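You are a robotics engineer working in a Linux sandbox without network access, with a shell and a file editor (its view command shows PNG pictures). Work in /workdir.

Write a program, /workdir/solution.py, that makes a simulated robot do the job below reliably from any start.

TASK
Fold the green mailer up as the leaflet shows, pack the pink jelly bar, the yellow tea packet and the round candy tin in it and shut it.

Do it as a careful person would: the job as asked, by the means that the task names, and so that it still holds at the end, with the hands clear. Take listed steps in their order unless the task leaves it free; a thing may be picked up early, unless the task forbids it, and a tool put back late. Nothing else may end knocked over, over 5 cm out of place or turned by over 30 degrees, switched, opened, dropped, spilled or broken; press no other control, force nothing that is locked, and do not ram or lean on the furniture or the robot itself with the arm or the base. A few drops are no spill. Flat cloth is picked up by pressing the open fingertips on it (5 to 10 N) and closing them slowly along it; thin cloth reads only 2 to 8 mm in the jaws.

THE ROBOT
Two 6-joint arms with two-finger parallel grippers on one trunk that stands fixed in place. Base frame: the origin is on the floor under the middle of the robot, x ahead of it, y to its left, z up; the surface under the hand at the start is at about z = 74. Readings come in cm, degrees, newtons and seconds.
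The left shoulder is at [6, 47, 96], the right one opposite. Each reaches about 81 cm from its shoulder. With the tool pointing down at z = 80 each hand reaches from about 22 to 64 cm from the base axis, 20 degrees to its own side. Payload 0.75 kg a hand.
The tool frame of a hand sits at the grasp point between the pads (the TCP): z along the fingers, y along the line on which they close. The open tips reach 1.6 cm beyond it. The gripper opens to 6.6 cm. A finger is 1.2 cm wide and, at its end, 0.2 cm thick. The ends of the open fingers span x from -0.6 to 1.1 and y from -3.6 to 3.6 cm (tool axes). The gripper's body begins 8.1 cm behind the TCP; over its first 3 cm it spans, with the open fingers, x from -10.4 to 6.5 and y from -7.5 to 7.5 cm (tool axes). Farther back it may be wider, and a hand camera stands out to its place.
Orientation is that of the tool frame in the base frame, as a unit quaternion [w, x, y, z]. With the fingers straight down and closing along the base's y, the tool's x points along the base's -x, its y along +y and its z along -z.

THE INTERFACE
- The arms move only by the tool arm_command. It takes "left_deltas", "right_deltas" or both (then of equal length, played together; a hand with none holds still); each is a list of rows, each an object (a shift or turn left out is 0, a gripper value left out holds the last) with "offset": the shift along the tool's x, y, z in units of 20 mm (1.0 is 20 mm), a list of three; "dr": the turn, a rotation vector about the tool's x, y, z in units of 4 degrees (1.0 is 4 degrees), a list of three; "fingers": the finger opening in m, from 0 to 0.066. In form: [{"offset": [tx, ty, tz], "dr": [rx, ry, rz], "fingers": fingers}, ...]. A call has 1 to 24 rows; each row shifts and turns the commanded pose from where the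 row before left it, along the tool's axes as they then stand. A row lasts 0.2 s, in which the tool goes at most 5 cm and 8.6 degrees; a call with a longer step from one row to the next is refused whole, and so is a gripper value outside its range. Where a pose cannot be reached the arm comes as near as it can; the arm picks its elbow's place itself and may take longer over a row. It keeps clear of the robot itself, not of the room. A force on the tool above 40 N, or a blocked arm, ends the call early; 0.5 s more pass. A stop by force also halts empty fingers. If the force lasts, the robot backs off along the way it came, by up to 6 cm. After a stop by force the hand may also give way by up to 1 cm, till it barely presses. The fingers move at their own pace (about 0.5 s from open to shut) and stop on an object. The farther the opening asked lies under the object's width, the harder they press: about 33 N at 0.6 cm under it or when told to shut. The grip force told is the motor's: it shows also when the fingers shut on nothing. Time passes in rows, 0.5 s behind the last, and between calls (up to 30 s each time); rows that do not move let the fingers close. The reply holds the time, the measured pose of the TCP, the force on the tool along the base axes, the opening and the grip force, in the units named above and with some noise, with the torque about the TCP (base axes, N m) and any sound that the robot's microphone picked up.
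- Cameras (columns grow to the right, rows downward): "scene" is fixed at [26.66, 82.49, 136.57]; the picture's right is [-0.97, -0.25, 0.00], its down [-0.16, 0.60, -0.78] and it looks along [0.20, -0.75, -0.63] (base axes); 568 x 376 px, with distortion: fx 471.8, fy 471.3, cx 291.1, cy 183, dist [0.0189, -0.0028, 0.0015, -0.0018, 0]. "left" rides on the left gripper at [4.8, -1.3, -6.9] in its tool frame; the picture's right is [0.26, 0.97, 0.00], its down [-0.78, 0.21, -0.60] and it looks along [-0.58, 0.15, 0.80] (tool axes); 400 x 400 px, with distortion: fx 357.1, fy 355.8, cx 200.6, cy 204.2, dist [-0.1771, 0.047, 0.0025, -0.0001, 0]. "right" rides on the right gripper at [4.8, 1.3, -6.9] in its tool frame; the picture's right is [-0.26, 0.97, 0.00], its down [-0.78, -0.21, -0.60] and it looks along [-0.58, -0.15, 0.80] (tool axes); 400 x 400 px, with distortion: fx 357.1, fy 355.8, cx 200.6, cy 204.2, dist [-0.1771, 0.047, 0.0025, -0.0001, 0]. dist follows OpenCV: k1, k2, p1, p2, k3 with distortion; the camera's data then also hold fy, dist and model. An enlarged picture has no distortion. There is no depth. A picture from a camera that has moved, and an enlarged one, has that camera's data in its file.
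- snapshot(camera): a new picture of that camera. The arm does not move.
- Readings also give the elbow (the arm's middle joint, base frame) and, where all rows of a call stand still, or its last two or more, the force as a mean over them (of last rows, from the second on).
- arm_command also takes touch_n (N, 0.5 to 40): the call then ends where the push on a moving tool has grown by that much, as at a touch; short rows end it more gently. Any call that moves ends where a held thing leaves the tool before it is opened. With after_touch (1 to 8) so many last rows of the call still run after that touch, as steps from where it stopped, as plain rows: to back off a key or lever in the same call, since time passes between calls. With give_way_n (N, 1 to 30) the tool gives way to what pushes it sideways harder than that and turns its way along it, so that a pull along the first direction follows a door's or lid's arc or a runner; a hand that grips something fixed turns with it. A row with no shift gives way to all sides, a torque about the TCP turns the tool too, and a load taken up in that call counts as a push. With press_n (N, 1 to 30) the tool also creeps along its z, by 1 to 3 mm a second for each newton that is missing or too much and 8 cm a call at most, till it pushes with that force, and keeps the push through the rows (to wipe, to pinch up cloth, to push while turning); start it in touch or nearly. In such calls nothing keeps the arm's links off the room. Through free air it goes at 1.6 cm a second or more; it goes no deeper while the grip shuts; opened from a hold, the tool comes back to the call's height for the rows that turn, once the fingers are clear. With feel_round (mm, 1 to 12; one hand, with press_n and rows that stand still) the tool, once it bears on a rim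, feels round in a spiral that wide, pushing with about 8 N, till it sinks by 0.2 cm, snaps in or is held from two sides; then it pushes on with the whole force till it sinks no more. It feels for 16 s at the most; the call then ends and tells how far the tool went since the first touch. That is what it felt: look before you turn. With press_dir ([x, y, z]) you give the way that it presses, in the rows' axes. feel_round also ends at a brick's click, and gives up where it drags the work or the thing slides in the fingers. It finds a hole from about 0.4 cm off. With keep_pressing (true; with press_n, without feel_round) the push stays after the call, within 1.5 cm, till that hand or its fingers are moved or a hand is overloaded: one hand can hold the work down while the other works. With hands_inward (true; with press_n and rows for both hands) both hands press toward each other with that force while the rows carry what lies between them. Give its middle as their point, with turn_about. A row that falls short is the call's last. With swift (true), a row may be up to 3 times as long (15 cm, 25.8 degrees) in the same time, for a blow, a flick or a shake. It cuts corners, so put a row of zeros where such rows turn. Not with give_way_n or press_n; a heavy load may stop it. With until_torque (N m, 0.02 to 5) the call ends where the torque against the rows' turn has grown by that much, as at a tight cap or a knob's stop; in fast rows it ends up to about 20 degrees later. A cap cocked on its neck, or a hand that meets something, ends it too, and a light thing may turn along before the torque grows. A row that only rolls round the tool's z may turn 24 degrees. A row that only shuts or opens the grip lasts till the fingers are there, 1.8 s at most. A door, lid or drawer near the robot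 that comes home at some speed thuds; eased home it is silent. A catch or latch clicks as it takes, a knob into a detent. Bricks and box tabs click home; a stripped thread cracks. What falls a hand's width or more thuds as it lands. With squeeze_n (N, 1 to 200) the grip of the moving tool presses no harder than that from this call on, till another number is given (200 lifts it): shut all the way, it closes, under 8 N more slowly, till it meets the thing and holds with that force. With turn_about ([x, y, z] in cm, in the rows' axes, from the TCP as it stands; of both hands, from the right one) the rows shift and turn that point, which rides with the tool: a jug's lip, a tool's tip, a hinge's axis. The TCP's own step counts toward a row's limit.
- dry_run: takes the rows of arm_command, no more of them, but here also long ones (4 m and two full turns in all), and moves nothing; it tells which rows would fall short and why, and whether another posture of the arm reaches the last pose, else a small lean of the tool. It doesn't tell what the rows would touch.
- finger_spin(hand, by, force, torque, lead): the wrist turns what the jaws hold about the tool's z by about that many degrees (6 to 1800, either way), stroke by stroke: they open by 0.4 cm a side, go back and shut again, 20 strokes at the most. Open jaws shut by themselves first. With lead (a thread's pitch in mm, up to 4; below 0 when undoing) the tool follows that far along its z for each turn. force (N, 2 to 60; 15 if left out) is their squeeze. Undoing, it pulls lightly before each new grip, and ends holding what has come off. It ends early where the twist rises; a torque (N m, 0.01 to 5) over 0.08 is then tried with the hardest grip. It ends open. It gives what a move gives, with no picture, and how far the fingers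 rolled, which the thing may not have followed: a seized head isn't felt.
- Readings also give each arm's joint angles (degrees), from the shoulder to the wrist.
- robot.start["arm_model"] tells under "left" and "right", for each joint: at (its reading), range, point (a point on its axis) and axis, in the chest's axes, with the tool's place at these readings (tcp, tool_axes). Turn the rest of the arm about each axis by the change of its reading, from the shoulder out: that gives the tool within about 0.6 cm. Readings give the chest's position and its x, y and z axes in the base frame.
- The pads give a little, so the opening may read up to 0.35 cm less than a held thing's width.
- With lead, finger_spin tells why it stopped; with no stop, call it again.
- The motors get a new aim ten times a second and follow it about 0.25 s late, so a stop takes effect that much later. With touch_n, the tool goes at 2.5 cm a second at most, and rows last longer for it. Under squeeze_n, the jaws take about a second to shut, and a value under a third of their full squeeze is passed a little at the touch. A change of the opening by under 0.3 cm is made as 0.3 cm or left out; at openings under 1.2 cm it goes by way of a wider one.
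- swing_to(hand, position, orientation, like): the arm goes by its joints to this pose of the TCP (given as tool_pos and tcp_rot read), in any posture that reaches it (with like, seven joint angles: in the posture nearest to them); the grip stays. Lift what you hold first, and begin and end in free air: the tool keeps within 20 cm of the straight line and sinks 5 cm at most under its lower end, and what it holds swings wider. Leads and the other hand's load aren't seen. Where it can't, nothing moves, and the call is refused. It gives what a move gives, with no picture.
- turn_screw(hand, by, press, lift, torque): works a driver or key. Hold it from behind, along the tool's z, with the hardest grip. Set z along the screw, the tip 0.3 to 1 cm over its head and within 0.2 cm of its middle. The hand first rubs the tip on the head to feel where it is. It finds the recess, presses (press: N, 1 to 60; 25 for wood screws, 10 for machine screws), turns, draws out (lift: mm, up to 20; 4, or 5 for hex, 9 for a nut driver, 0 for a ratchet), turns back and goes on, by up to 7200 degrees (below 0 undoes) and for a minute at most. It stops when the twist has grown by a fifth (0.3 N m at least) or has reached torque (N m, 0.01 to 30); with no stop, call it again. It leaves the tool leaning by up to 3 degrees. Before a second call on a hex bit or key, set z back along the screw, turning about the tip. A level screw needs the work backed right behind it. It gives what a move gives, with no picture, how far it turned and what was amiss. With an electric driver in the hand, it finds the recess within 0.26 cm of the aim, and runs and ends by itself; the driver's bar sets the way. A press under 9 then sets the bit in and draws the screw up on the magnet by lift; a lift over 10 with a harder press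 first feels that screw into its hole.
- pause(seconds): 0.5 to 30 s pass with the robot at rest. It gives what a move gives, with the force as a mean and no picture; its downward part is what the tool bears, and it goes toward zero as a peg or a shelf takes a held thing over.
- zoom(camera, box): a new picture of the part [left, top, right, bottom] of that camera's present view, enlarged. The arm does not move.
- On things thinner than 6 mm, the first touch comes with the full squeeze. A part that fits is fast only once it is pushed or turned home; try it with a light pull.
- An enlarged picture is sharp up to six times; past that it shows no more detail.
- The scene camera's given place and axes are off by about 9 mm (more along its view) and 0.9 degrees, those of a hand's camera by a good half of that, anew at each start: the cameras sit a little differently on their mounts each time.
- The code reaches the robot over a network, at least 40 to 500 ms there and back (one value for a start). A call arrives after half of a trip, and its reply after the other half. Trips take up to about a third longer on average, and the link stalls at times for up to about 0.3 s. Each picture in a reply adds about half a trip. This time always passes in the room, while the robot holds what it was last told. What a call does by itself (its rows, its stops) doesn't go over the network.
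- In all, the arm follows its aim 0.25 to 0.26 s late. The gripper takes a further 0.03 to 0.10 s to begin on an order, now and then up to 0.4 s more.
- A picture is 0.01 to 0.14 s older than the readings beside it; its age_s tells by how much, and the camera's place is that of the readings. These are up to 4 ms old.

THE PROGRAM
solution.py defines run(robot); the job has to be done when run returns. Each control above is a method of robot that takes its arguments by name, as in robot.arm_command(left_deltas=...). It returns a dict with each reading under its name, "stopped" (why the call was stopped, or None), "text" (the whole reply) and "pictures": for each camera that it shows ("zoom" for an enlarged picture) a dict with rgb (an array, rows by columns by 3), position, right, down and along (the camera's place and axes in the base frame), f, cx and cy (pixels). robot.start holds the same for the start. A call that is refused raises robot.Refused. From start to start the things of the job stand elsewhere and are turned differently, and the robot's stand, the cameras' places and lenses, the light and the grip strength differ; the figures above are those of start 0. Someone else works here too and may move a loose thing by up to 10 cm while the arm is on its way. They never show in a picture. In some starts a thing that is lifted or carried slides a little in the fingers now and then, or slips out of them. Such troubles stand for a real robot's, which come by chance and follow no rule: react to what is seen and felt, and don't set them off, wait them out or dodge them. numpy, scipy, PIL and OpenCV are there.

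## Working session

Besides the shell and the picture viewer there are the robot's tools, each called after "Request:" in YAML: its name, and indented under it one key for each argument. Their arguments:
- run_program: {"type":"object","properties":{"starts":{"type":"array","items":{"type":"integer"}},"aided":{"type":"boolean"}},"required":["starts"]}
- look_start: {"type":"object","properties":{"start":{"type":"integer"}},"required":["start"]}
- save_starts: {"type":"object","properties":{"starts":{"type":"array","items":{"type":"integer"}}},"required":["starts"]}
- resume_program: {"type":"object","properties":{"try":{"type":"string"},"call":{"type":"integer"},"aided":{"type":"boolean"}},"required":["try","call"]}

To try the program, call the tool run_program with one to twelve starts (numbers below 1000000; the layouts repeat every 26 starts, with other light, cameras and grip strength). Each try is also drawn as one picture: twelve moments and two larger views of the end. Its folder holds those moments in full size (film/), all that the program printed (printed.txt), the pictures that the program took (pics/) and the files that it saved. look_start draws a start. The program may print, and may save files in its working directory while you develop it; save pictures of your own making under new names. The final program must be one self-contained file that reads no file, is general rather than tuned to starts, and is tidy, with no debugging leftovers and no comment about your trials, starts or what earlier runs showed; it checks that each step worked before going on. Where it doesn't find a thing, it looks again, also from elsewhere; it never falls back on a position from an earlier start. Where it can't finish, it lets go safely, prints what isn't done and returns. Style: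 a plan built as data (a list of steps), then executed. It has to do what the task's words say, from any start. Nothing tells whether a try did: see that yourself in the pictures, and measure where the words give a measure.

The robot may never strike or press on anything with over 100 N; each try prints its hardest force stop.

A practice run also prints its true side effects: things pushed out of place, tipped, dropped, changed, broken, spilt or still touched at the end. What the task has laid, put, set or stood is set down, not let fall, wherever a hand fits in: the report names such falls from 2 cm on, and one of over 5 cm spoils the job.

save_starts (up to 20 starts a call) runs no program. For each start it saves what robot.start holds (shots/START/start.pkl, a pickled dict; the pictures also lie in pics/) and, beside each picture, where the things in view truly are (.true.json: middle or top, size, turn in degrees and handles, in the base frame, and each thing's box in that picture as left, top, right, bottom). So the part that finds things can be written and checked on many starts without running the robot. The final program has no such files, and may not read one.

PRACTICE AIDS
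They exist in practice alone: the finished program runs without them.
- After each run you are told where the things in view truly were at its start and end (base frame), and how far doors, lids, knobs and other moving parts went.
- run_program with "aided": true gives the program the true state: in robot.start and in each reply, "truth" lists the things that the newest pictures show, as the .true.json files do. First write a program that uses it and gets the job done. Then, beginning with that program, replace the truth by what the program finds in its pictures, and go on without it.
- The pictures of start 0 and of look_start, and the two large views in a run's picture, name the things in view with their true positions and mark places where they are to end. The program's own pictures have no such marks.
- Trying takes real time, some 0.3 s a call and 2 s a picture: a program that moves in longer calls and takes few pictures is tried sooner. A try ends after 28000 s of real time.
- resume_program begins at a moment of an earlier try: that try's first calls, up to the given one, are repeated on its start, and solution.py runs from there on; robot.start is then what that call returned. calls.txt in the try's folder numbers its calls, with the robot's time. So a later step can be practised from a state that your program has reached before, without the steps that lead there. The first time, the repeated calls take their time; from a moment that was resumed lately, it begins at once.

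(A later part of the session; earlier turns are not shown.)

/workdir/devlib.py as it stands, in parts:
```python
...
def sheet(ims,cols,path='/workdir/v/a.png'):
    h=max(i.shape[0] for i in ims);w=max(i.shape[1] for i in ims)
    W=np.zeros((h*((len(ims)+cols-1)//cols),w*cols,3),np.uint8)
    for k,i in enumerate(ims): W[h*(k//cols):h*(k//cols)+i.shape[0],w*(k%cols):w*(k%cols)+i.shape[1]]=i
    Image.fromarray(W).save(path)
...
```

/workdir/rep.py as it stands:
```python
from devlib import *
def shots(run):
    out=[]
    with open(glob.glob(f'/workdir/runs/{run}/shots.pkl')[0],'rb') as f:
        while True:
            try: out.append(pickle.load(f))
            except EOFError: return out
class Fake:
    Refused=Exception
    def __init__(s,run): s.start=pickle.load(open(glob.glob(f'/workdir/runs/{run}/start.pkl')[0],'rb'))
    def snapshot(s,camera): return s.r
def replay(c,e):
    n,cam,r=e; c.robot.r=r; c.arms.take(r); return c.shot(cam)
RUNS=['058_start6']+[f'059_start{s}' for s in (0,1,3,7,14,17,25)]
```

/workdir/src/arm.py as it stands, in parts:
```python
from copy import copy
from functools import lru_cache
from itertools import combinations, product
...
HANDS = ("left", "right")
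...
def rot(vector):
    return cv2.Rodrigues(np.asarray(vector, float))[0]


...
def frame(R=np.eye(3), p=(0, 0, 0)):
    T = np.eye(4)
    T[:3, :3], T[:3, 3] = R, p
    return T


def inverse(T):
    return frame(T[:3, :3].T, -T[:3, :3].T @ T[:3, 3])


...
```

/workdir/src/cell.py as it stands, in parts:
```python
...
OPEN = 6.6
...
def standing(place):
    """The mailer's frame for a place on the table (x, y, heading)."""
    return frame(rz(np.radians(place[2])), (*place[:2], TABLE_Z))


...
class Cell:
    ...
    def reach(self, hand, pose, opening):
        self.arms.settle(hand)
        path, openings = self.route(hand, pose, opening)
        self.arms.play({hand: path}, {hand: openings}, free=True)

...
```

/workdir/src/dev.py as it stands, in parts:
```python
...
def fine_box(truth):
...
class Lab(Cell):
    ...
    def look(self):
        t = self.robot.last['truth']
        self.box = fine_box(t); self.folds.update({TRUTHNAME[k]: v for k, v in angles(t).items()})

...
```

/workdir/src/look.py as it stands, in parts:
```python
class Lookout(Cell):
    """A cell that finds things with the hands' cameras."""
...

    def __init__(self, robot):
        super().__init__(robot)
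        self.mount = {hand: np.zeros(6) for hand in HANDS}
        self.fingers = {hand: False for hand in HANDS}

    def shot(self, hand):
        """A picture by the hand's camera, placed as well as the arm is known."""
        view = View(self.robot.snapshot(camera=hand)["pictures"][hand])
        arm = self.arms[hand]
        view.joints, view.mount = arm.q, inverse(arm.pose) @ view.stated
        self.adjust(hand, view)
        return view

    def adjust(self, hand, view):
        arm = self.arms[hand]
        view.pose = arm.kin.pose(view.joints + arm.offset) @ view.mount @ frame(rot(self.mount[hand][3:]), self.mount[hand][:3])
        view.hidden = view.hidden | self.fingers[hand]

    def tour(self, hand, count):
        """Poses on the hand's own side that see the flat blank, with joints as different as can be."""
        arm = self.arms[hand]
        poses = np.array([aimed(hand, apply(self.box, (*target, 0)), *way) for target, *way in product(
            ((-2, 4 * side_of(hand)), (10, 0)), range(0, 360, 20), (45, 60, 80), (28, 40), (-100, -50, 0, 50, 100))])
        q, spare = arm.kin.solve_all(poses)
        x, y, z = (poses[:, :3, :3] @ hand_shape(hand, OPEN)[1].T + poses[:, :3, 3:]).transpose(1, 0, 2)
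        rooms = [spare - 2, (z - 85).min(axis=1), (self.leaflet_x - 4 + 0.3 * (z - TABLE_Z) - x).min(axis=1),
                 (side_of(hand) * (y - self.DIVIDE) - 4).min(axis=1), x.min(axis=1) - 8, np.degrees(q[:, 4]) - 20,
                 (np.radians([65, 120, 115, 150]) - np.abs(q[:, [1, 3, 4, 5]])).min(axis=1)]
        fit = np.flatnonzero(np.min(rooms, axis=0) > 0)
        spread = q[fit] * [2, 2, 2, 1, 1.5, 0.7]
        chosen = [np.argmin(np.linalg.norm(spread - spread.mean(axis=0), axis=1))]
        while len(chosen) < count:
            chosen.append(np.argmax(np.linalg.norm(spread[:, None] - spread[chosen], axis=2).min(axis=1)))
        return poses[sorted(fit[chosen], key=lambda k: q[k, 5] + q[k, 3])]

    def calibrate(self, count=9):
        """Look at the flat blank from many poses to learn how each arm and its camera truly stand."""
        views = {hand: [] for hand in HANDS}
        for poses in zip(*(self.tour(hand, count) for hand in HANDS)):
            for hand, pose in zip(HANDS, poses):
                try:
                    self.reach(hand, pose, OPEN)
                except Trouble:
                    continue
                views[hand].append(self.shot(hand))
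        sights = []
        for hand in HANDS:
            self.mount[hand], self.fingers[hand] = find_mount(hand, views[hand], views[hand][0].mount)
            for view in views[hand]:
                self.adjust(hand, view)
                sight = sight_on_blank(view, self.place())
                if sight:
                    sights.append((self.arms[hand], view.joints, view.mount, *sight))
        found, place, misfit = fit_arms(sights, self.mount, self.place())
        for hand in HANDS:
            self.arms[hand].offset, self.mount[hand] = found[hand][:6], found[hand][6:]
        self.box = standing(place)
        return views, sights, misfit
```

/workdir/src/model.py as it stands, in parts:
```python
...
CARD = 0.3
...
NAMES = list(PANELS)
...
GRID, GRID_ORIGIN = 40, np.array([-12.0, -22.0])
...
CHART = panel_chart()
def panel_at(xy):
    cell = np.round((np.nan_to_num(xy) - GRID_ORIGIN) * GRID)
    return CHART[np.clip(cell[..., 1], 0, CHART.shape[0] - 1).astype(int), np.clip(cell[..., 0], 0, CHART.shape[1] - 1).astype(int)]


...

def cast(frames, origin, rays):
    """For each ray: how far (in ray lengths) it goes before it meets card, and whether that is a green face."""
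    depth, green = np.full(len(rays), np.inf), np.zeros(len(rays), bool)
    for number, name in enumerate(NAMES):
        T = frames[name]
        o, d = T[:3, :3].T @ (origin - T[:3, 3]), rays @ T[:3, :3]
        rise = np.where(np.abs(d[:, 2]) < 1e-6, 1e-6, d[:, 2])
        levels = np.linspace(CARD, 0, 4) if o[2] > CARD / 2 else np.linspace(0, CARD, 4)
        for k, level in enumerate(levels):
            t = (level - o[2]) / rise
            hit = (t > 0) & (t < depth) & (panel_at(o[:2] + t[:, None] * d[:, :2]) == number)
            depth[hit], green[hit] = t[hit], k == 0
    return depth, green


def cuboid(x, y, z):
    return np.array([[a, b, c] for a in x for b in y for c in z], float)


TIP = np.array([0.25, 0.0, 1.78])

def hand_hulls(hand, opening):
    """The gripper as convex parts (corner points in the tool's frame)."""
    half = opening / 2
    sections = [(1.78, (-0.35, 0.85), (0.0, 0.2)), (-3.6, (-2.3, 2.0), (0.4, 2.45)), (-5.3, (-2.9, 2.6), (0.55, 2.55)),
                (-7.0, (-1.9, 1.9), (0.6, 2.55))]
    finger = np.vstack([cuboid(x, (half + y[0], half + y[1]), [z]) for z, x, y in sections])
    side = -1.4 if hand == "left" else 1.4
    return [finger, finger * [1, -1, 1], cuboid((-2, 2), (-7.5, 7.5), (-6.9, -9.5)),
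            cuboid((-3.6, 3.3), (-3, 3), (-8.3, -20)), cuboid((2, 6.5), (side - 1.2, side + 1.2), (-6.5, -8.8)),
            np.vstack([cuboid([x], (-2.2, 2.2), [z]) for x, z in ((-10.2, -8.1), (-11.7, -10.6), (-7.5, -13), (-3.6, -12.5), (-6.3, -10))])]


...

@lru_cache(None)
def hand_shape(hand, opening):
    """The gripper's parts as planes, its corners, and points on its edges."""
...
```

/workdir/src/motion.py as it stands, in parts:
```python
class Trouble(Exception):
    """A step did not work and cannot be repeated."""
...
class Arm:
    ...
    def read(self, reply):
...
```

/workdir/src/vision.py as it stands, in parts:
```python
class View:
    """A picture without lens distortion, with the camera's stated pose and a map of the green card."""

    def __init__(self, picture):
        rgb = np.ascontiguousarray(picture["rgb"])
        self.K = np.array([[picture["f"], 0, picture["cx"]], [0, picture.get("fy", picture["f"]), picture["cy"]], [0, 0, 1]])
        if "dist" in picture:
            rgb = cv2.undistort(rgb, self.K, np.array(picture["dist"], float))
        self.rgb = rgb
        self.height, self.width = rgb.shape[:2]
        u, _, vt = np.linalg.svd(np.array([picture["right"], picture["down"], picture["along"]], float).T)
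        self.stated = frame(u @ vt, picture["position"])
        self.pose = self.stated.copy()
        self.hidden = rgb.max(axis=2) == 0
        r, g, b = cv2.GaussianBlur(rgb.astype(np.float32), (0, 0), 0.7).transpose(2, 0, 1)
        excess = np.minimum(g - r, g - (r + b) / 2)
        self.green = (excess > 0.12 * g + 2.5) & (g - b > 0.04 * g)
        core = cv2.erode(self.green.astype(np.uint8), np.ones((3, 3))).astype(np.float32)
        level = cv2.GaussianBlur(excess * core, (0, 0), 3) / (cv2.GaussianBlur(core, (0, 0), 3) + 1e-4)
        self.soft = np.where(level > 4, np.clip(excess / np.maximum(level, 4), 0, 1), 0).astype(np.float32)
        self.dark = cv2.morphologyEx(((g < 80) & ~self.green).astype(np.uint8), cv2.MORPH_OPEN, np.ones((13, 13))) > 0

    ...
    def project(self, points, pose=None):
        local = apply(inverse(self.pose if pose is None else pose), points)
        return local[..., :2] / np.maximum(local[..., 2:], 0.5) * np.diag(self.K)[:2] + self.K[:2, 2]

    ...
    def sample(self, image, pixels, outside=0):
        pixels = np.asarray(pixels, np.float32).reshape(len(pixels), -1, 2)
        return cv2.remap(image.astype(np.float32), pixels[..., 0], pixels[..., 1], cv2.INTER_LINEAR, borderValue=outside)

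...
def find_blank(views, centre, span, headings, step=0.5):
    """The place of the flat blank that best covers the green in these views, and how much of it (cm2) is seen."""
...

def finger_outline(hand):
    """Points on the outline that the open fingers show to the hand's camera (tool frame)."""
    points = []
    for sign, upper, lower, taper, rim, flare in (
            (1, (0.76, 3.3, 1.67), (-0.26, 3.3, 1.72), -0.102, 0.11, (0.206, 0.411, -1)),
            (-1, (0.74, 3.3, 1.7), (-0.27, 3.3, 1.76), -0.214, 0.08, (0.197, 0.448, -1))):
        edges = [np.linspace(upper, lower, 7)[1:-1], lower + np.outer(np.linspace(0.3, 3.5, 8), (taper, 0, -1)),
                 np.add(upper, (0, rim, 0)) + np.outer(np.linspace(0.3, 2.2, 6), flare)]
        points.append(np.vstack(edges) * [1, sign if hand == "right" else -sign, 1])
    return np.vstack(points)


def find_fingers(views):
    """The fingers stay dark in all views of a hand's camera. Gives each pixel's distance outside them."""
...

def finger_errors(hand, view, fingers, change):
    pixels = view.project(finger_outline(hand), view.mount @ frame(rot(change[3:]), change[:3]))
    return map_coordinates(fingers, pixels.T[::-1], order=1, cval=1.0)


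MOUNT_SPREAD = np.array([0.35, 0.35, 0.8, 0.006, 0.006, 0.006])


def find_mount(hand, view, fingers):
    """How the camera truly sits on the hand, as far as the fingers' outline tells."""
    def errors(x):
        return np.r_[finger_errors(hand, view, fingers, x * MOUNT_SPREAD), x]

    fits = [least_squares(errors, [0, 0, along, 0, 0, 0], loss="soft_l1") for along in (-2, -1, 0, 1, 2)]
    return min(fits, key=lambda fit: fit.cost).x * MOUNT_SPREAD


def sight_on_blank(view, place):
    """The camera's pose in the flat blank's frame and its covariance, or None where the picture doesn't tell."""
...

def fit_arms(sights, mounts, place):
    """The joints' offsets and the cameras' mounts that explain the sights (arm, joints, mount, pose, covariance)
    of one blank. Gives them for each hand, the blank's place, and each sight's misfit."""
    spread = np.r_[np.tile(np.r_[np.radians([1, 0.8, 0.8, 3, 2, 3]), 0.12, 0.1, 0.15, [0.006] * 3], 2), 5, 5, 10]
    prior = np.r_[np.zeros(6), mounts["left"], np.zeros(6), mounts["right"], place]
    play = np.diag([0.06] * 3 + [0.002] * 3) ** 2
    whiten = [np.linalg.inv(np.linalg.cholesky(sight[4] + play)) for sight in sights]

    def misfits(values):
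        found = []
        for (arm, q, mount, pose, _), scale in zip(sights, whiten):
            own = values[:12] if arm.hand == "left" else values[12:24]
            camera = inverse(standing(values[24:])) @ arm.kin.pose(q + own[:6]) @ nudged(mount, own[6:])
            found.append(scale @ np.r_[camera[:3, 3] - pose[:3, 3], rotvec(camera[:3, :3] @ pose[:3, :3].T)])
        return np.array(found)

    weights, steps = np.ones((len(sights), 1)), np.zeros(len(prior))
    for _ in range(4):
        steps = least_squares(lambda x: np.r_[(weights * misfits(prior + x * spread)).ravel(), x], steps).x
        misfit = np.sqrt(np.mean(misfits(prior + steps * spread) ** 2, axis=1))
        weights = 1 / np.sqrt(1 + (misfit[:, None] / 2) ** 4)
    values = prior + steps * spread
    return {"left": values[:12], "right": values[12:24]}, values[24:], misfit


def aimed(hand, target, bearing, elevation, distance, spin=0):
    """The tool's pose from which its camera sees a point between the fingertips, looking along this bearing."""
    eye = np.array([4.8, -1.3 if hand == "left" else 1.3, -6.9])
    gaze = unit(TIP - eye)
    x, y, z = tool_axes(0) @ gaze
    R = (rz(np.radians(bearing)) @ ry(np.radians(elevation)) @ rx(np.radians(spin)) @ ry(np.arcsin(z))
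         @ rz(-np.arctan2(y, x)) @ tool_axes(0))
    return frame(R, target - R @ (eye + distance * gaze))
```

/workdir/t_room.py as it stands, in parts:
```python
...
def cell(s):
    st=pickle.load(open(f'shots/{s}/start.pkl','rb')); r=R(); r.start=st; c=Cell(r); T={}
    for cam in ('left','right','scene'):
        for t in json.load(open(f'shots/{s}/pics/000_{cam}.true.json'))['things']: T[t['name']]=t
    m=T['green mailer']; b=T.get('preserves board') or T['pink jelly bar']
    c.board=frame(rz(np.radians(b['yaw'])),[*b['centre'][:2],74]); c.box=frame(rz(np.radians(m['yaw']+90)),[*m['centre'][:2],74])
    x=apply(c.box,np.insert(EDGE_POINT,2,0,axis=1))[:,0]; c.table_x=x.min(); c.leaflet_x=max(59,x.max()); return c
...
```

```bash
cd /workdir
python - <<'EOF'
s=open('/workdir/src/model.py').read()
s=s.replace("TIP = np.array([0.25, 0.0, 1.78])","TIP = np.array([0.25, 0.0, 1.7])").replace("sections = [(1.78,","sections = [(TIP[2],")
a=s.index('def cast('); b=s.index('def cuboid')
s=s[:a]+'''def cast(frames, origin, rays):
    """For each ray: how far (in ray lengths) it goes before it meets card, and whether that is a green face."""
    T = np.array([frames[name] for name in NAMES])
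    eye, way = np.einsum("pij,pi->pj", T[:, :3, :3], origin - T[:, :3, 3]), rays @ T[:, :3, :3]
    levels = np.where(eye[:, 2] > CARD / 2, *np.linspace((CARD, 0), (0, CARD), 4).T[..., None])
    t = (levels - eye[:, 2])[..., None] / np.where(np.abs(way[..., 2]) < 1e-6, 1e-6, way[..., 2])
    hit = (t > 0) & (panel_at(eye[:, None, :2] + t[..., None] * way[..., :2]) == np.arange(len(T))[:, None])
    depth = np.where(hit, t, np.inf).min(axis=1)
    return depth.min(axis=0), np.isfinite(depth[0]) & (depth.argmin(axis=0) == 0)


'''+s[b:]
s=s.replace("cell = np.round((np.nan_to_num(xy) - GRID_ORIGIN) * GRID)\n    return CHART[np.clip(cell[..., 1], 0, CHART.shape[0] - 1).astype(int), np.clip(cell[..., 0], 0, CHART.shape[1] - 1).astype(int)]",
"x, y = (np.clip((xy[..., k] - GRID_ORIGIN[k]) * GRID + 0.5, 0, CHART.shape[1 - k] - 1).astype(int) for k in (0, 1))\n    return CHART[y, x]")
open('/workdir/src/model.py','w').write(s)

s=open('/workdir/src/vision.py').read()
a=s.index('def fit_arms'); b=s.index('def aimed')
s=s[:a]+'''def camera_pose(arm, view, errors):
    """Where a hand's camera truly was, given the errors of the six joints and of its mount."""
    return arm.kin.pose(view.joints + errors[:6]) @ view.mount @ frame(rot(errors[9:]), errors[6:9])


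def fit_arms(arms, sights, fingers, errors, place):
    """The errors of both arms that explain the fingers' outlines and the sights (view, pose, covariance) of
    one blank. Gives them, the blank's place and each sight's misfit."""
    spread = np.r_[np.tile(np.r_[np.radians([1, 0.6, 0.6, 3, 2, 3]), MOUNT_SPREAD], 2), 5, 5, 10]
    play = np.diag([0.04] * 3 + [0.0012] * 3) ** 2
    whiten = [np.linalg.inv(np.linalg.cholesky(covariance + play)) for _, _, covariance in sights]
    samples = {view.hand: view for view, _, _ in sights}

    def parts(x):
        return dict(zip(HANDS, (x * spread)[:24].reshape(2, 12))), place + (x * spread)[24:]

    def misfits(x):
        errors, place = parts(x)
        cameras = inverse(standing(place)) @ [camera_pose(arms[view.hand], view, errors[view.hand]) for view, _, _ in sights]
        return np.array([scale @ np.r_[camera[:3, 3] - pose[:3, 3], cv2.Rodrigues(camera[:3, :3] @ pose[:3, :3].T)[0][:, 0]]
                         for camera, (_, pose, _), scale in zip(cameras, sights, whiten)])

    def residuals(x):
        outlines = [finger_errors(view, fingers[hand], parts(x)[0][hand][6:]) / 2 for hand, view in samples.items()]
        return np.concatenate([misfits(x).ravel(), *outlines, x])

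    x = least_squares(residuals, np.r_[errors["left"], errors["right"], 0, 0, 0] / spread, loss="soft_l1", f_scale=2, max_nfev=15).x
    return *parts(x), np.sqrt(np.mean(misfits(x) ** 2, axis=1))


'''+s[b:]
s=s.replace("def finger_errors(hand, view, fingers, change):\n    pixels = view.project(finger_outline(hand),","def finger_errors(view, fingers, change):\n    pixels = view.project(finger_outline(view.hand),")
s=s.replace("def find_mount(hand, view, fingers)","def find_mount(view, fingers)").replace("finger_errors(hand, view, fingers, x * MOUNT_SPREAD)","finger_errors(view, fingers, x * MOUNT_SPREAD)")
s=s.replace("def finger_outline(hand):","@lru_cache(None)\ndef finger_outline(hand):")
s=s.replace("MOUNT_SPREAD = np.array([0.35, 0.35, 0.8, 0.006, 0.006, 0.006])","MOUNT_SPREAD = np.array([0.35, 0.35, 0.9, 0.006, 0.006, 0.006])")
open('/workdir/src/vision.py','w').write(s)

s=open('/workdir/src/look.py').read()
a=s.index('    def __init__'); b=s.index('    def tour'); c=s.index('    def calibrate')
s=s[:a]+'''    def __init__(self, robot):
        super().__init__(robot)
        self.errors = {hand: np.zeros(12) for hand in HANDS}
        self.fingers = {}

    def shot(self, hand):
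        """A picture by the hand's camera, placed as well as the arm is known."""
        view = View(self.robot.snapshot(camera=hand)["pictures"][hand])
        view.hand, view.joints, view.mount = hand, self.arms[hand].q, inverse(self.arms[hand].pose) @ view.stated
        return self.placed(view)

    def placed(self, view):
        view.pose = camera_pose(self.arms[view.hand], view, self.errors[view.hand])
        if view.hand in self.fingers:
            view.hidden = view.hidden | (self.fingers[view.hand] < 4)
        return view

'''+s[b:c]+'''    def calibrate(self):
        """Look at the flat blank from many poses to learn how each arm and its camera truly stand."""
        views = []
        for poses in zip(*(self.tour(hand, 11) for hand in HANDS)):
            for hand, pose in zip(HANDS, poses):
                with suppress(Trouble):
                    self.reach(hand, pose, OPEN)
                    views.append(self.shot(hand))
        self.learn(views)
        return views

    def learn(self, views):
        for hand in HANDS:
            own = [view for view in views if view.hand == hand]
            if len(own) < 6:
                raise Trouble(f"the {hand} camera has too few views")
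            self.fingers[hand] = find_fingers(own)
            self.errors[hand][6:] = find_mount(own[0], self.fingers[hand])
        sights = [(view, *sight) for view in views if (sight := sight_on_blank(self.placed(view), self.place()))]
        if len(sights) < 0.6 * len(views):
            raise Trouble("the flat mailer is not seen well")
        errors, place, misfit = fit_arms(self.arms, sights, self.fingers, self.errors, self.place())
        if np.percentile(misfit, 85) > 4:
            raise Trouble("the pictures of the flat mailer disagree")
        self.errors, self.box = errors, standing(place)
        for hand in HANDS:
            self.arms[hand].offset = errors[hand][:6]
        for view in views:
            self.placed(view)
'''
open('/workdir/src/look.py','w').write(s)
s=open('/workdir/src/arm.py').read()
s=s.replace("from copy import copy\n","from contextlib import suppress\nfrom copy import copy\n")
open('/workdir/src/arm.py','w').write(s)
EOF
cat > t_c8.py <<'EOF'
from rep import *
import time
out={}; ims=[]
for run in RUNS:
    t=time.time(); c=Lookout(Fake(run)); S=shots(run); B=fine_box(c.robot.start['truth']+S[0][2]['truth'])
    place,seen=find_blank([View(c.robot.start['pictures'][n]) for n in ('scene','left','right')],(38,5),28,range(-180,180,4)); c.box=standing(place)
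    V=[replay(c,e) for e in S if e[1]!='scene']; c.learn(V[:22]); V=[c.placed(v) for v in V]
    print(run,(inverse(B)@c.box)[:2,3],[np.degrees(c.errors[h][:6]).round(1) for h in HANDS],round(time.time()-t,1))
    out[run]=(c.errors,c.fingers,c.box)
    x,y=np.meshgrid(np.arange(8,80,.25),np.arange(50,-45,-.25)); G=np.dstack([x,y,x*0+74]); st=[]
    for v in V:
        px=v.project(G); im=v.sample(v.rgb,px); bad=(v.sample(v.hidden,px,1)>0)|(((G-v.pose[:3,3])@v.pose[:3,2])<5); im[bad]=np.nan; st.append(im)
    import warnings; warnings.simplefilter('ignore')
    m=np.nan_to_num(np.nanmedian(st,axis=0)).astype(np.uint8).copy()
    for k in range(10,80,10): cv2.putText(m,str(k),((k-8)*4-8,12),0,.4,(255,255,0),1)
    cv2.putText(m,run[9:],(5,370),0,.6,(255,0,0),2); ims.append(m)
sheet(ims,4); pickle.dump(out,open('cal.pkl','wb'))
EOF
python t_c8.py
```

```text
058_start6 [0.17 0.08] [array([-0. ,  0.2, -0.2,  0.1,  0. ,  2.2]), array([-0.3,  0.2, -0.1,  1.3, -0.7,  1.6])] 3.5
059_start0 [-0.02 -0.33] [array([ 0.8, -0.1, -0.3, -3.6,  0.1, -1.9]), array([ 1.5, -0. ,  0.1, -4.4, -0.6, -5.3])] 2.9
059_start1 [-0.04  0.21] [array([-0.1,  0.5, -0.8,  0.7,  1.4, -1.6]), array([-1.5, -0.3, -0.1,  5. ,  0.4,  2.7])] 3.4
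059_start3 [0.26 0.05] [array([-1. , -0.1,  0.3,  2. , -1.5, -0.8]), array([-0.1,  0.2, -0.4, -0.2,  0.5, -3.5])] 3.6
059_start7 [-0.07 -0.17] [array([-0.2, -0.1,  0.3, -0.4, -1.5, -4.2]), array([-1.5, -0.2, -0.3,  3.2,  1.9,  0.2])] 3.5
059_start14 [0.66 0.02] [array([-0.5,  0.7, -0.9,  1.5, -0.7, -3.1]), array([ 0.5,  0.2, -0.4, -0.2, -2.6,  2.2])] 3.5
059_start17 [ 0.09 -0.42] [array([ 0.5,  0.2, -0.3, -3.1, -1. ,  0. ]), array([-0.2,  0.1,  0.2, -0.6,  0.2, -1.5])] 3.5
059_start25 [ 0.33 -0.41] [array([-1.3,  0.4, -0.6,  1. , -1.3,  0.1]), array([-0.6, -0.1,  0.3,  0.2,  0.1, -1.8])] 3.5
```

View /workdir/v/a.png

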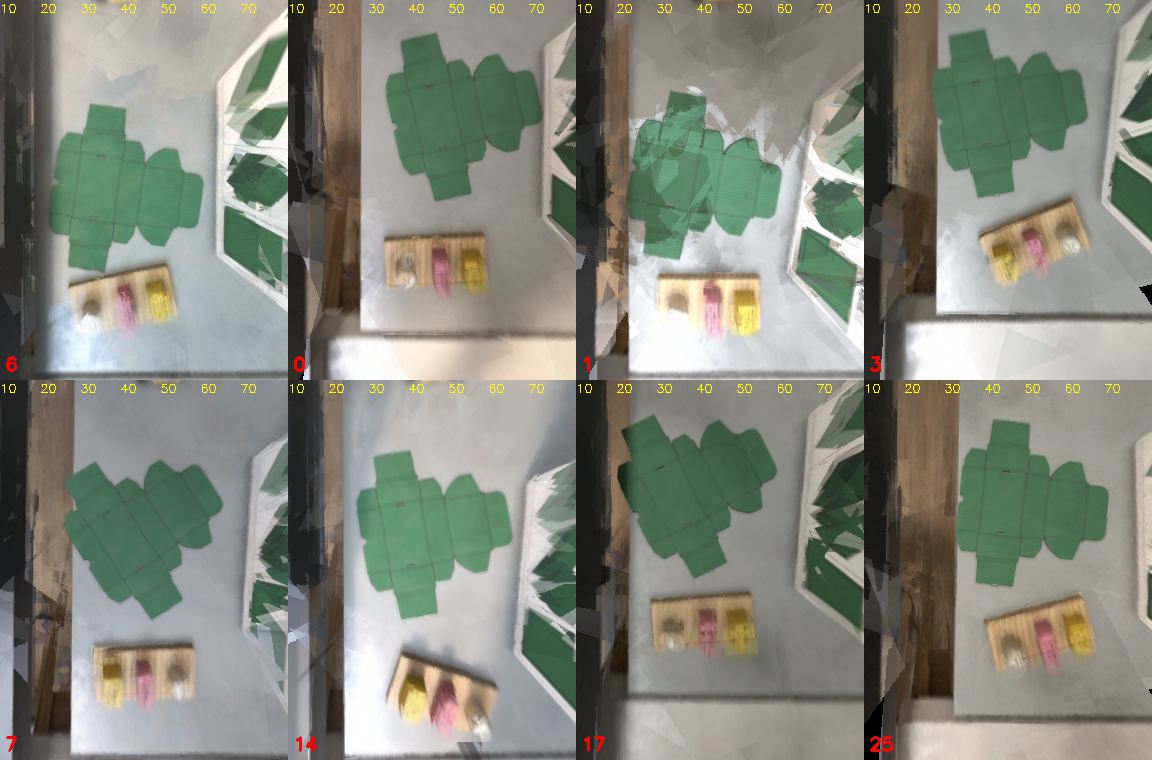

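```bash
cd /workdir; wc -l src/*.py; cat src/arm.py src/model.py
```

```text
   128 src/arm.py
   294 src/cell.py
   178 src/dev.py
    52 src/ident.py
     5 src/kin0.py
    70 src/look.py
   143 src/model.py
   185 src/motion.py
   270 src/ops.py
   238 src/vision.py
    43 src/x_1.py
    44 src/x_10.py
     8 src/x_11.py
    16 src/x_12.py
    13 src/x_13.py
    14 src/x_14.py
    12 src/x_15.py
    27 src/x_16.py
    16 src/x_17.py
    20 src/x_18.py
    12 src/x_19.py
    42 src/x_2.py
    21 src/x_20.py
    14 src/x_21.py
    26 src/x_22.py
     5 src/x_23.py
    22 src/x_24.py
    11 src/x_25.py
    24 src/x_26.py
    14 src/x_27.py
    38 src/x_3.py
    49 src/x_30.py
    43 src/x_4.py
    22 src/x_5.py
    16 src/x_6.py
    10 src/x_7.py
    25 src/x_8.py
    14 src/x_9.py
    44 src/x_cal.py
  2228 total
from contextlib import suppress
from copy import copy
from functools import lru_cache
from itertools import combinations, product

import cv2
import numpy as np
from scipy.ndimage import map_coordinates
from scipy.optimize import least_squares
from scipy.spatial import ConvexHull
from scipy.spatial.transform import Rotation

HANDS = ("left", "right")
TABLE_Z = 74.0
UP = np.array([0.0, 0.0, 1.0])


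def unit(v):
    v = np.asarray(v, float)
    return v / np.linalg.norm(v)


def rot(vector):
    return cv2.Rodrigues(np.asarray(vector, float))[0]


def rotvec(matrix):
    return Rotation.from_matrix(matrix).as_rotvec()


def rx(a):
    c, s = np.cos(a), np.sin(a)
    return np.array([[1, 0, 0], [0, c, -s], [0, s, c]])


def ry(a):
    c, s = np.cos(a), np.sin(a)
    return np.array([[c, 0, s], [0, 1, 0], [-s, 0, c]])


def rz(a):
    c, s = np.cos(a), np.sin(a)
    return np.array([[c, -s, 0], [s, c, 0], [0, 0, 1]])


def frame(R=np.eye(3), p=(0, 0, 0)):
    T = np.eye(4)
    T[:3, :3], T[:3, 3] = R, p
    return T


def inverse(T):
    return frame(T[:3, :3].T, -T[:3, :3].T @ T[:3, 3])


def apply(T, points):
    return np.asarray(points, float) @ T[:3, :3].T + T[:3, 3]


def blend(A, B, t):
    turn = rotvec(A[:3, :3].T @ B[:3, :3])
    return frame(A[:3, :3] @ rot(turn * t), A[:3, 3] + (B[:3, 3] - A[:3, 3]) * t)


def gap(A, B):
    """Distance (cm) and angle (degrees) between two poses."""
    cosine = (np.trace(A[:3, :3].T @ B[:3, :3]) - 1) / 2
    return np.linalg.norm(A[:3, 3] - B[:3, 3]), np.degrees(np.arccos(np.clip(cosine, -1, 1)))


class Kinematics:
    """One arm's joints (radians), in the sense of the right arm; the left arm is its mirror image."""

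    FLANGE = ry(np.pi / 2)
    STIFFNESS = np.array([150, 265, 227, 30, 37, 10.4])

    def __init__(self, hand, start):
        model = start["arm_model"][hand]
        points = np.array(model["point"])
        self.sense = np.array([-1, 1, 1, -1, 1, -1] if hand == "left" else [1] * 6)
        self.shoulder = points[1] + np.round(start["chest position"], 1)
        upper = points[3] - points[1]
        self.upper = np.linalg.norm(upper)
        self.kink = np.arctan2(np.hypot(*upper[:2]), upper[2]) - np.radians(model["at"][1])
        self.fore = np.linalg.norm(points[5] - points[3])
        self.wrist = np.linalg.norm(np.array(model["tcp"]) - points[5])
        self.limits = np.radians(np.delete(model["range"], 2, axis=0))

    def joints(self, reading):
        return np.radians(np.delete(reading, 2)) * self.sense

    def links(self, q):
        """The elbow, the wrist's centre and the tool's pose."""
        base = rz(q[0])
        elbow = self.shoulder + base @ ry(q[1] + self.kink) @ UP * self.upper
        fore = base @ ry(q[1] + q[2] - np.pi / 2)
        wrist = elbow + fore[:, 0] * self.fore
        hand = fore @ rx(q[3]) @ ry(q[4]) @ rx(q[5])
        return elbow, wrist, frame(hand @ self.FLANGE, wrist + hand[:, 0] * self.wrist)

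    def pose(self, q):
        return self.links(q)[2]

    def give(self, q, point, force):
        """How far the soft joints' aims must lie ahead for the tool to push with this force at this point."""
        local = apply(inverse(self.pose(q)), point)
        levers = np.array([apply(self.pose(q + 1e-4 * step), local) - point for step in np.eye(6)]) / 1e-4
        return levers @ force / 100 / self.STIFFNESS

    def solve_all(self, poses):
        """For tool poses (elbow up, wrist bent down): the joints, and how far (cm) each is within reach."""
        w = poses[..., :3, 3] - poses[..., :3, 2] * self.wrist - self.shoulder
        spare = self.upper + self.fore - np.linalg.norm(w, axis=-1)
        reach = np.clip(self.upper + self.fore - spare, 15, self.upper + self.fore - 1e-6)
        inner = np.arccos((self.upper ** 2 + reach ** 2 - self.fore ** 2) / (2 * self.upper * reach))
        q0 = np.arctan2(w[..., 1], w[..., 0])
        q1 = np.arctan2(np.hypot(w[..., 0], w[..., 1]), w[..., 2]) - inner - self.kink
        q2 = np.arccos((reach ** 2 - self.upper ** 2 - self.fore ** 2) / (2 * self.upper * self.fore)) + self.kink
        c0, s0, c, s = np.cos(q0), np.sin(q0), np.sin(q1 + q2), -np.cos(q1 + q2)
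        fore = np.stack([c0 * c, s0 * c, -s, -s0, c0, 0 * c, c0 * s, s0 * s, c], axis=-1).reshape(*q0.shape, 3, 3)
        M = fore @ poses[..., :3, :3] @ self.FLANGE.T
        return np.stack([q0, q1, q2, np.arctan2(M[..., 1, 0], -M[..., 2, 0]), np.arccos(np.clip(M[..., 0, 0], -1, 1)),
                         np.arctan2(M[..., 0, 1], M[..., 0, 2])], axis=-1), spare

    def solve(self, pose):
        """The joints for one pose, or None out of reach."""
        q, spare = self.solve_all(pose)
        return q if spare > 0.05 else None


# The mailer's frame: origin on the table under the middle of its floor, x toward the lid, y to the left.
CARD = 0.3


def mirrored(half):
    return half + [(x, -y) for x, y in reversed(half)]


def mailer_panels():
    """name -> (parent, a point of the crease, the direction away from it, outline) in the flat blank."""
    notch = [(-10.95 + np.cos(a), np.sin(a)) for a in np.linspace(np.pi / 2, 0.2, 5)]
    corner = [(23.9 + 2 * np.cos(a), 4.7 + 2 * np.sin(a)) for a in np.linspace(0, np.pi / 2, 6)]
    ear = [(5.35, 8.0), (10.55, 8.0), (10.4, 10.2), (8.95, 12.5), (5.75, 12.5), (5.35, 12.1)]
    wing = [(11.15, 7.2), (20.0, 7.2), (18.3, 11.85), (15.2, 11.85), (13.6, 10.85), (12.3, 9.7), (11.5, 8.5)]
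    panels = {
        "floor": (None, (0, 0), (0, 0), mirrored([(5.15, 8.33), (-5.15, 8.33)])),
        "front": ("floor", (-5.15, 0), (-1, 0), mirrored([(-5.15, 8.0), (-10.95, 8.0)] + notch)),
        "back": ("floor", (5.15, 0), (1, 0), mirrored([(10.95, 8.0), (5.15, 8.0)])),
        "lid": ("back", (10.95, 0), (1, 0), mirrored([(20.8, 7.2), (10.95, 7.2)])),
        "flap": ("lid", (20.8, 0), (1, 0), mirrored(corner + [(20.8, 6.7)])),
    }
    for side, s in (("left", 1), ("right", -1)):
        for name, parent, crease, outline in (
                ("front ear", "front", 8.0, [(-x, y) for x, y in ear]),
                ("back ear", "back", 8.0, ear),
                ("wing", "lid", 7.2, wing),
                ("outer", "floor", 8.33, [(-5.2, 8.33), (5.2, 8.33), (5.2, 14.13), (-5.2, 14.13)]),
                ("top", side + " outer", 14.13, [(-4.8, 14.13), (4.8, 14.13), (4.8, 14.79), (-4.8, 14.79)]),
                ("inner", side + " top", 14.79, [(-4.8, 14.79), (4.8, 14.79), (4.5, 20.44), (-4.5, 20.44)])):
            panels[f"{side} {name}"] = (parent, (0, s * crease), (0, s), [(x, s * y) for x, y in outline])
    return panels


PANELS = mailer_panels()
NAMES = list(PANELS)
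SLOTS = [[(x, s * y) for x, y in ((-1.1, 7.44), (1.1, 7.44), (1.1, 7.92), (-1.1, 7.92))] for s in (1, -1)]
GRID, GRID_ORIGIN = 40, np.array([-12.0, -22.0])


def panel_chart():
    """The flat blank as a raster of panel numbers (-1: no card)."""
    chart = np.full((44 * GRID, 40 * GRID), -1, np.int16)
    shapes = [(PANELS[name][3], k) for k, name in enumerate(NAMES)] + [(slot, -1) for slot in SLOTS]
    for outline, number in shapes:
        cv2.fillPoly(chart, [np.round((np.array(outline) - GRID_ORIGIN) * GRID).astype(np.int32)], number)
    return chart


CHART = panel_chart()


def panel_at(xy):
    x, y = (np.clip((xy[..., k] - GRID_ORIGIN[k]) * GRID + 0.5, 0, CHART.shape[1 - k] - 1).astype(int) for k in (0, 1))
    return CHART[y, x]


def edge_samples(spacing=0.35):
    """Points on the blank's cut edges: panel number, place, outward direction."""
    found = []
    for outline, number in [(PANELS[name][3], k) for k, name in enumerate(NAMES)] + [(slot, 0) for slot in SLOTS]:
        corners = np.array(outline)
        for a, b in zip(corners, np.roll(corners, -1, axis=0)):
            count = int(round(np.linalg.norm(b - a) / spacing))
            for t in (np.arange(count) + 0.5) / max(count, 1):
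                point, normal = a + (b - a) * t, unit([b[1] - a[1], a[0] - b[0]])
                for outward in (normal, -normal):
                    if panel_at(point + 0.07 * outward) < 0 and panel_at(point - 0.07 * outward) == number:
                        found.append([number, *point, *outward])
    found = np.array(found)
    return found[:, 0].astype(int), found[:, 1:3], found[:, 3:5]


EDGE_PANEL, EDGE_POINT, EDGE_OUT = edge_samples()


def panel_frames(folds, base=np.eye(4)):
    """For each panel, the transform from the flat blank to its place with these folds (degrees)."""
    frames = {"floor": base}
    for name, (parent, crease, away, _) in PANELS.items():
        if parent:
            R = rot(np.array([away[1], -away[0], 0.0]) * np.radians(folds.get(name, 0.0)))
            pivot = np.array([*crease, CARD / 2])
            frames[name] = frames[parent] @ frame(R, pivot - R @ pivot)
    return frames


def cast(frames, origin, rays):
    """For each ray: how far (in ray lengths) it goes before it meets card, and whether that is a green face."""
    T = np.array([frames[name] for name in NAMES])
    eye, way = np.einsum("pij,pi->pj", T[:, :3, :3], origin - T[:, :3, 3]), rays @ T[:, :3, :3]
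    levels = np.where(eye[:, 2] > CARD / 2, *np.linspace((CARD, 0), (0, CARD), 4).T[..., None])
    t = (levels - eye[:, 2])[..., None] / np.where(np.abs(way[..., 2]) < 1e-6, 1e-6, way[..., 2])
    hit = (t > 0) & (panel_at(eye[:, None, :2] + t[..., None] * way[..., :2]) == np.arange(len(T))[:, None])
    depth = np.where(hit, t, np.inf).min(axis=1)
    return depth.min(axis=0), np.isfinite(depth[0]) & (depth.argmin(axis=0) == 0)


def cuboid(x, y, z):
    return np.array([[a, b, c] for a in x for b in y for c in z], float)


TIP = np.array([0.25, 0.0, 1.7])


def hand_hulls(hand, opening):
    """The gripper as convex parts (corner points in the tool's frame)."""
    half = opening / 2
    sections = [(TIP[2], (-0.35, 0.85), (0.0, 0.2)), (-3.6, (-2.3, 2.0), (0.4, 2.45)), (-5.3, (-2.9, 2.6), (0.55, 2.55)),
                (-7.0, (-1.9, 1.9), (0.6, 2.55))]
    finger = np.vstack([cuboid(x, (half + y[0], half + y[1]), [z]) for z, x, y in sections])
    side = -1.4 if hand == "left" else 1.4
    return [finger, finger * [1, -1, 1], cuboid((-2, 2), (-7.5, 7.5), (-6.9, -9.5)),
            cuboid((-3.6, 3.3), (-3, 3), (-8.3, -20)), cuboid((2, 6.5), (side - 1.2, side + 1.2), (-6.5, -8.8)),
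            np.vstack([cuboid([x], (-2.2, 2.2), [z]) for x, z in ((-10.2, -8.1), (-11.7, -10.6), (-7.5, -13), (-3.6, -12.5), (-6.3, -10))])]


def hull_planes(points):
    return np.unique(ConvexHull(points).equations.round(4), axis=0)


def wire(points, spacing=1.0):
    """Points along the edges of a convex body."""
    edges = {tuple(sorted(pair)) for face in ConvexHull(points).simplices for pair in combinations(face, 2)}
    return np.vstack([np.linspace(points[a], points[b], int(np.linalg.norm(points[a] - points[b]) / spacing) + 2)
                      for a, b in edges])


@lru_cache(None)
def hand_shape(hand, opening):
    """The gripper's parts as planes, its corners, and points on its edges."""
    hulls = hand_hulls(hand, opening)
    return [hull_planes(hull) for hull in hulls], np.vstack(hulls), np.vstack([wire(hull, 1.5) for hull in hulls])


def card_points(spacing=0.8):
    grid = np.stack(np.meshgrid(np.arange(-11, 26, spacing), np.arange(-21, 21, spacing)), axis=-1).reshape(-1, 2)
    flat = np.vstack([grid, EDGE_POINT[::2] - 0.1 * EDGE_OUT[::2]])
    return {name: np.insert(flat[panel_at(flat) == k], 2, CARD / 2, axis=1) for k, name in enumerate(NAMES)}


CARD_POINTS = card_points()
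```

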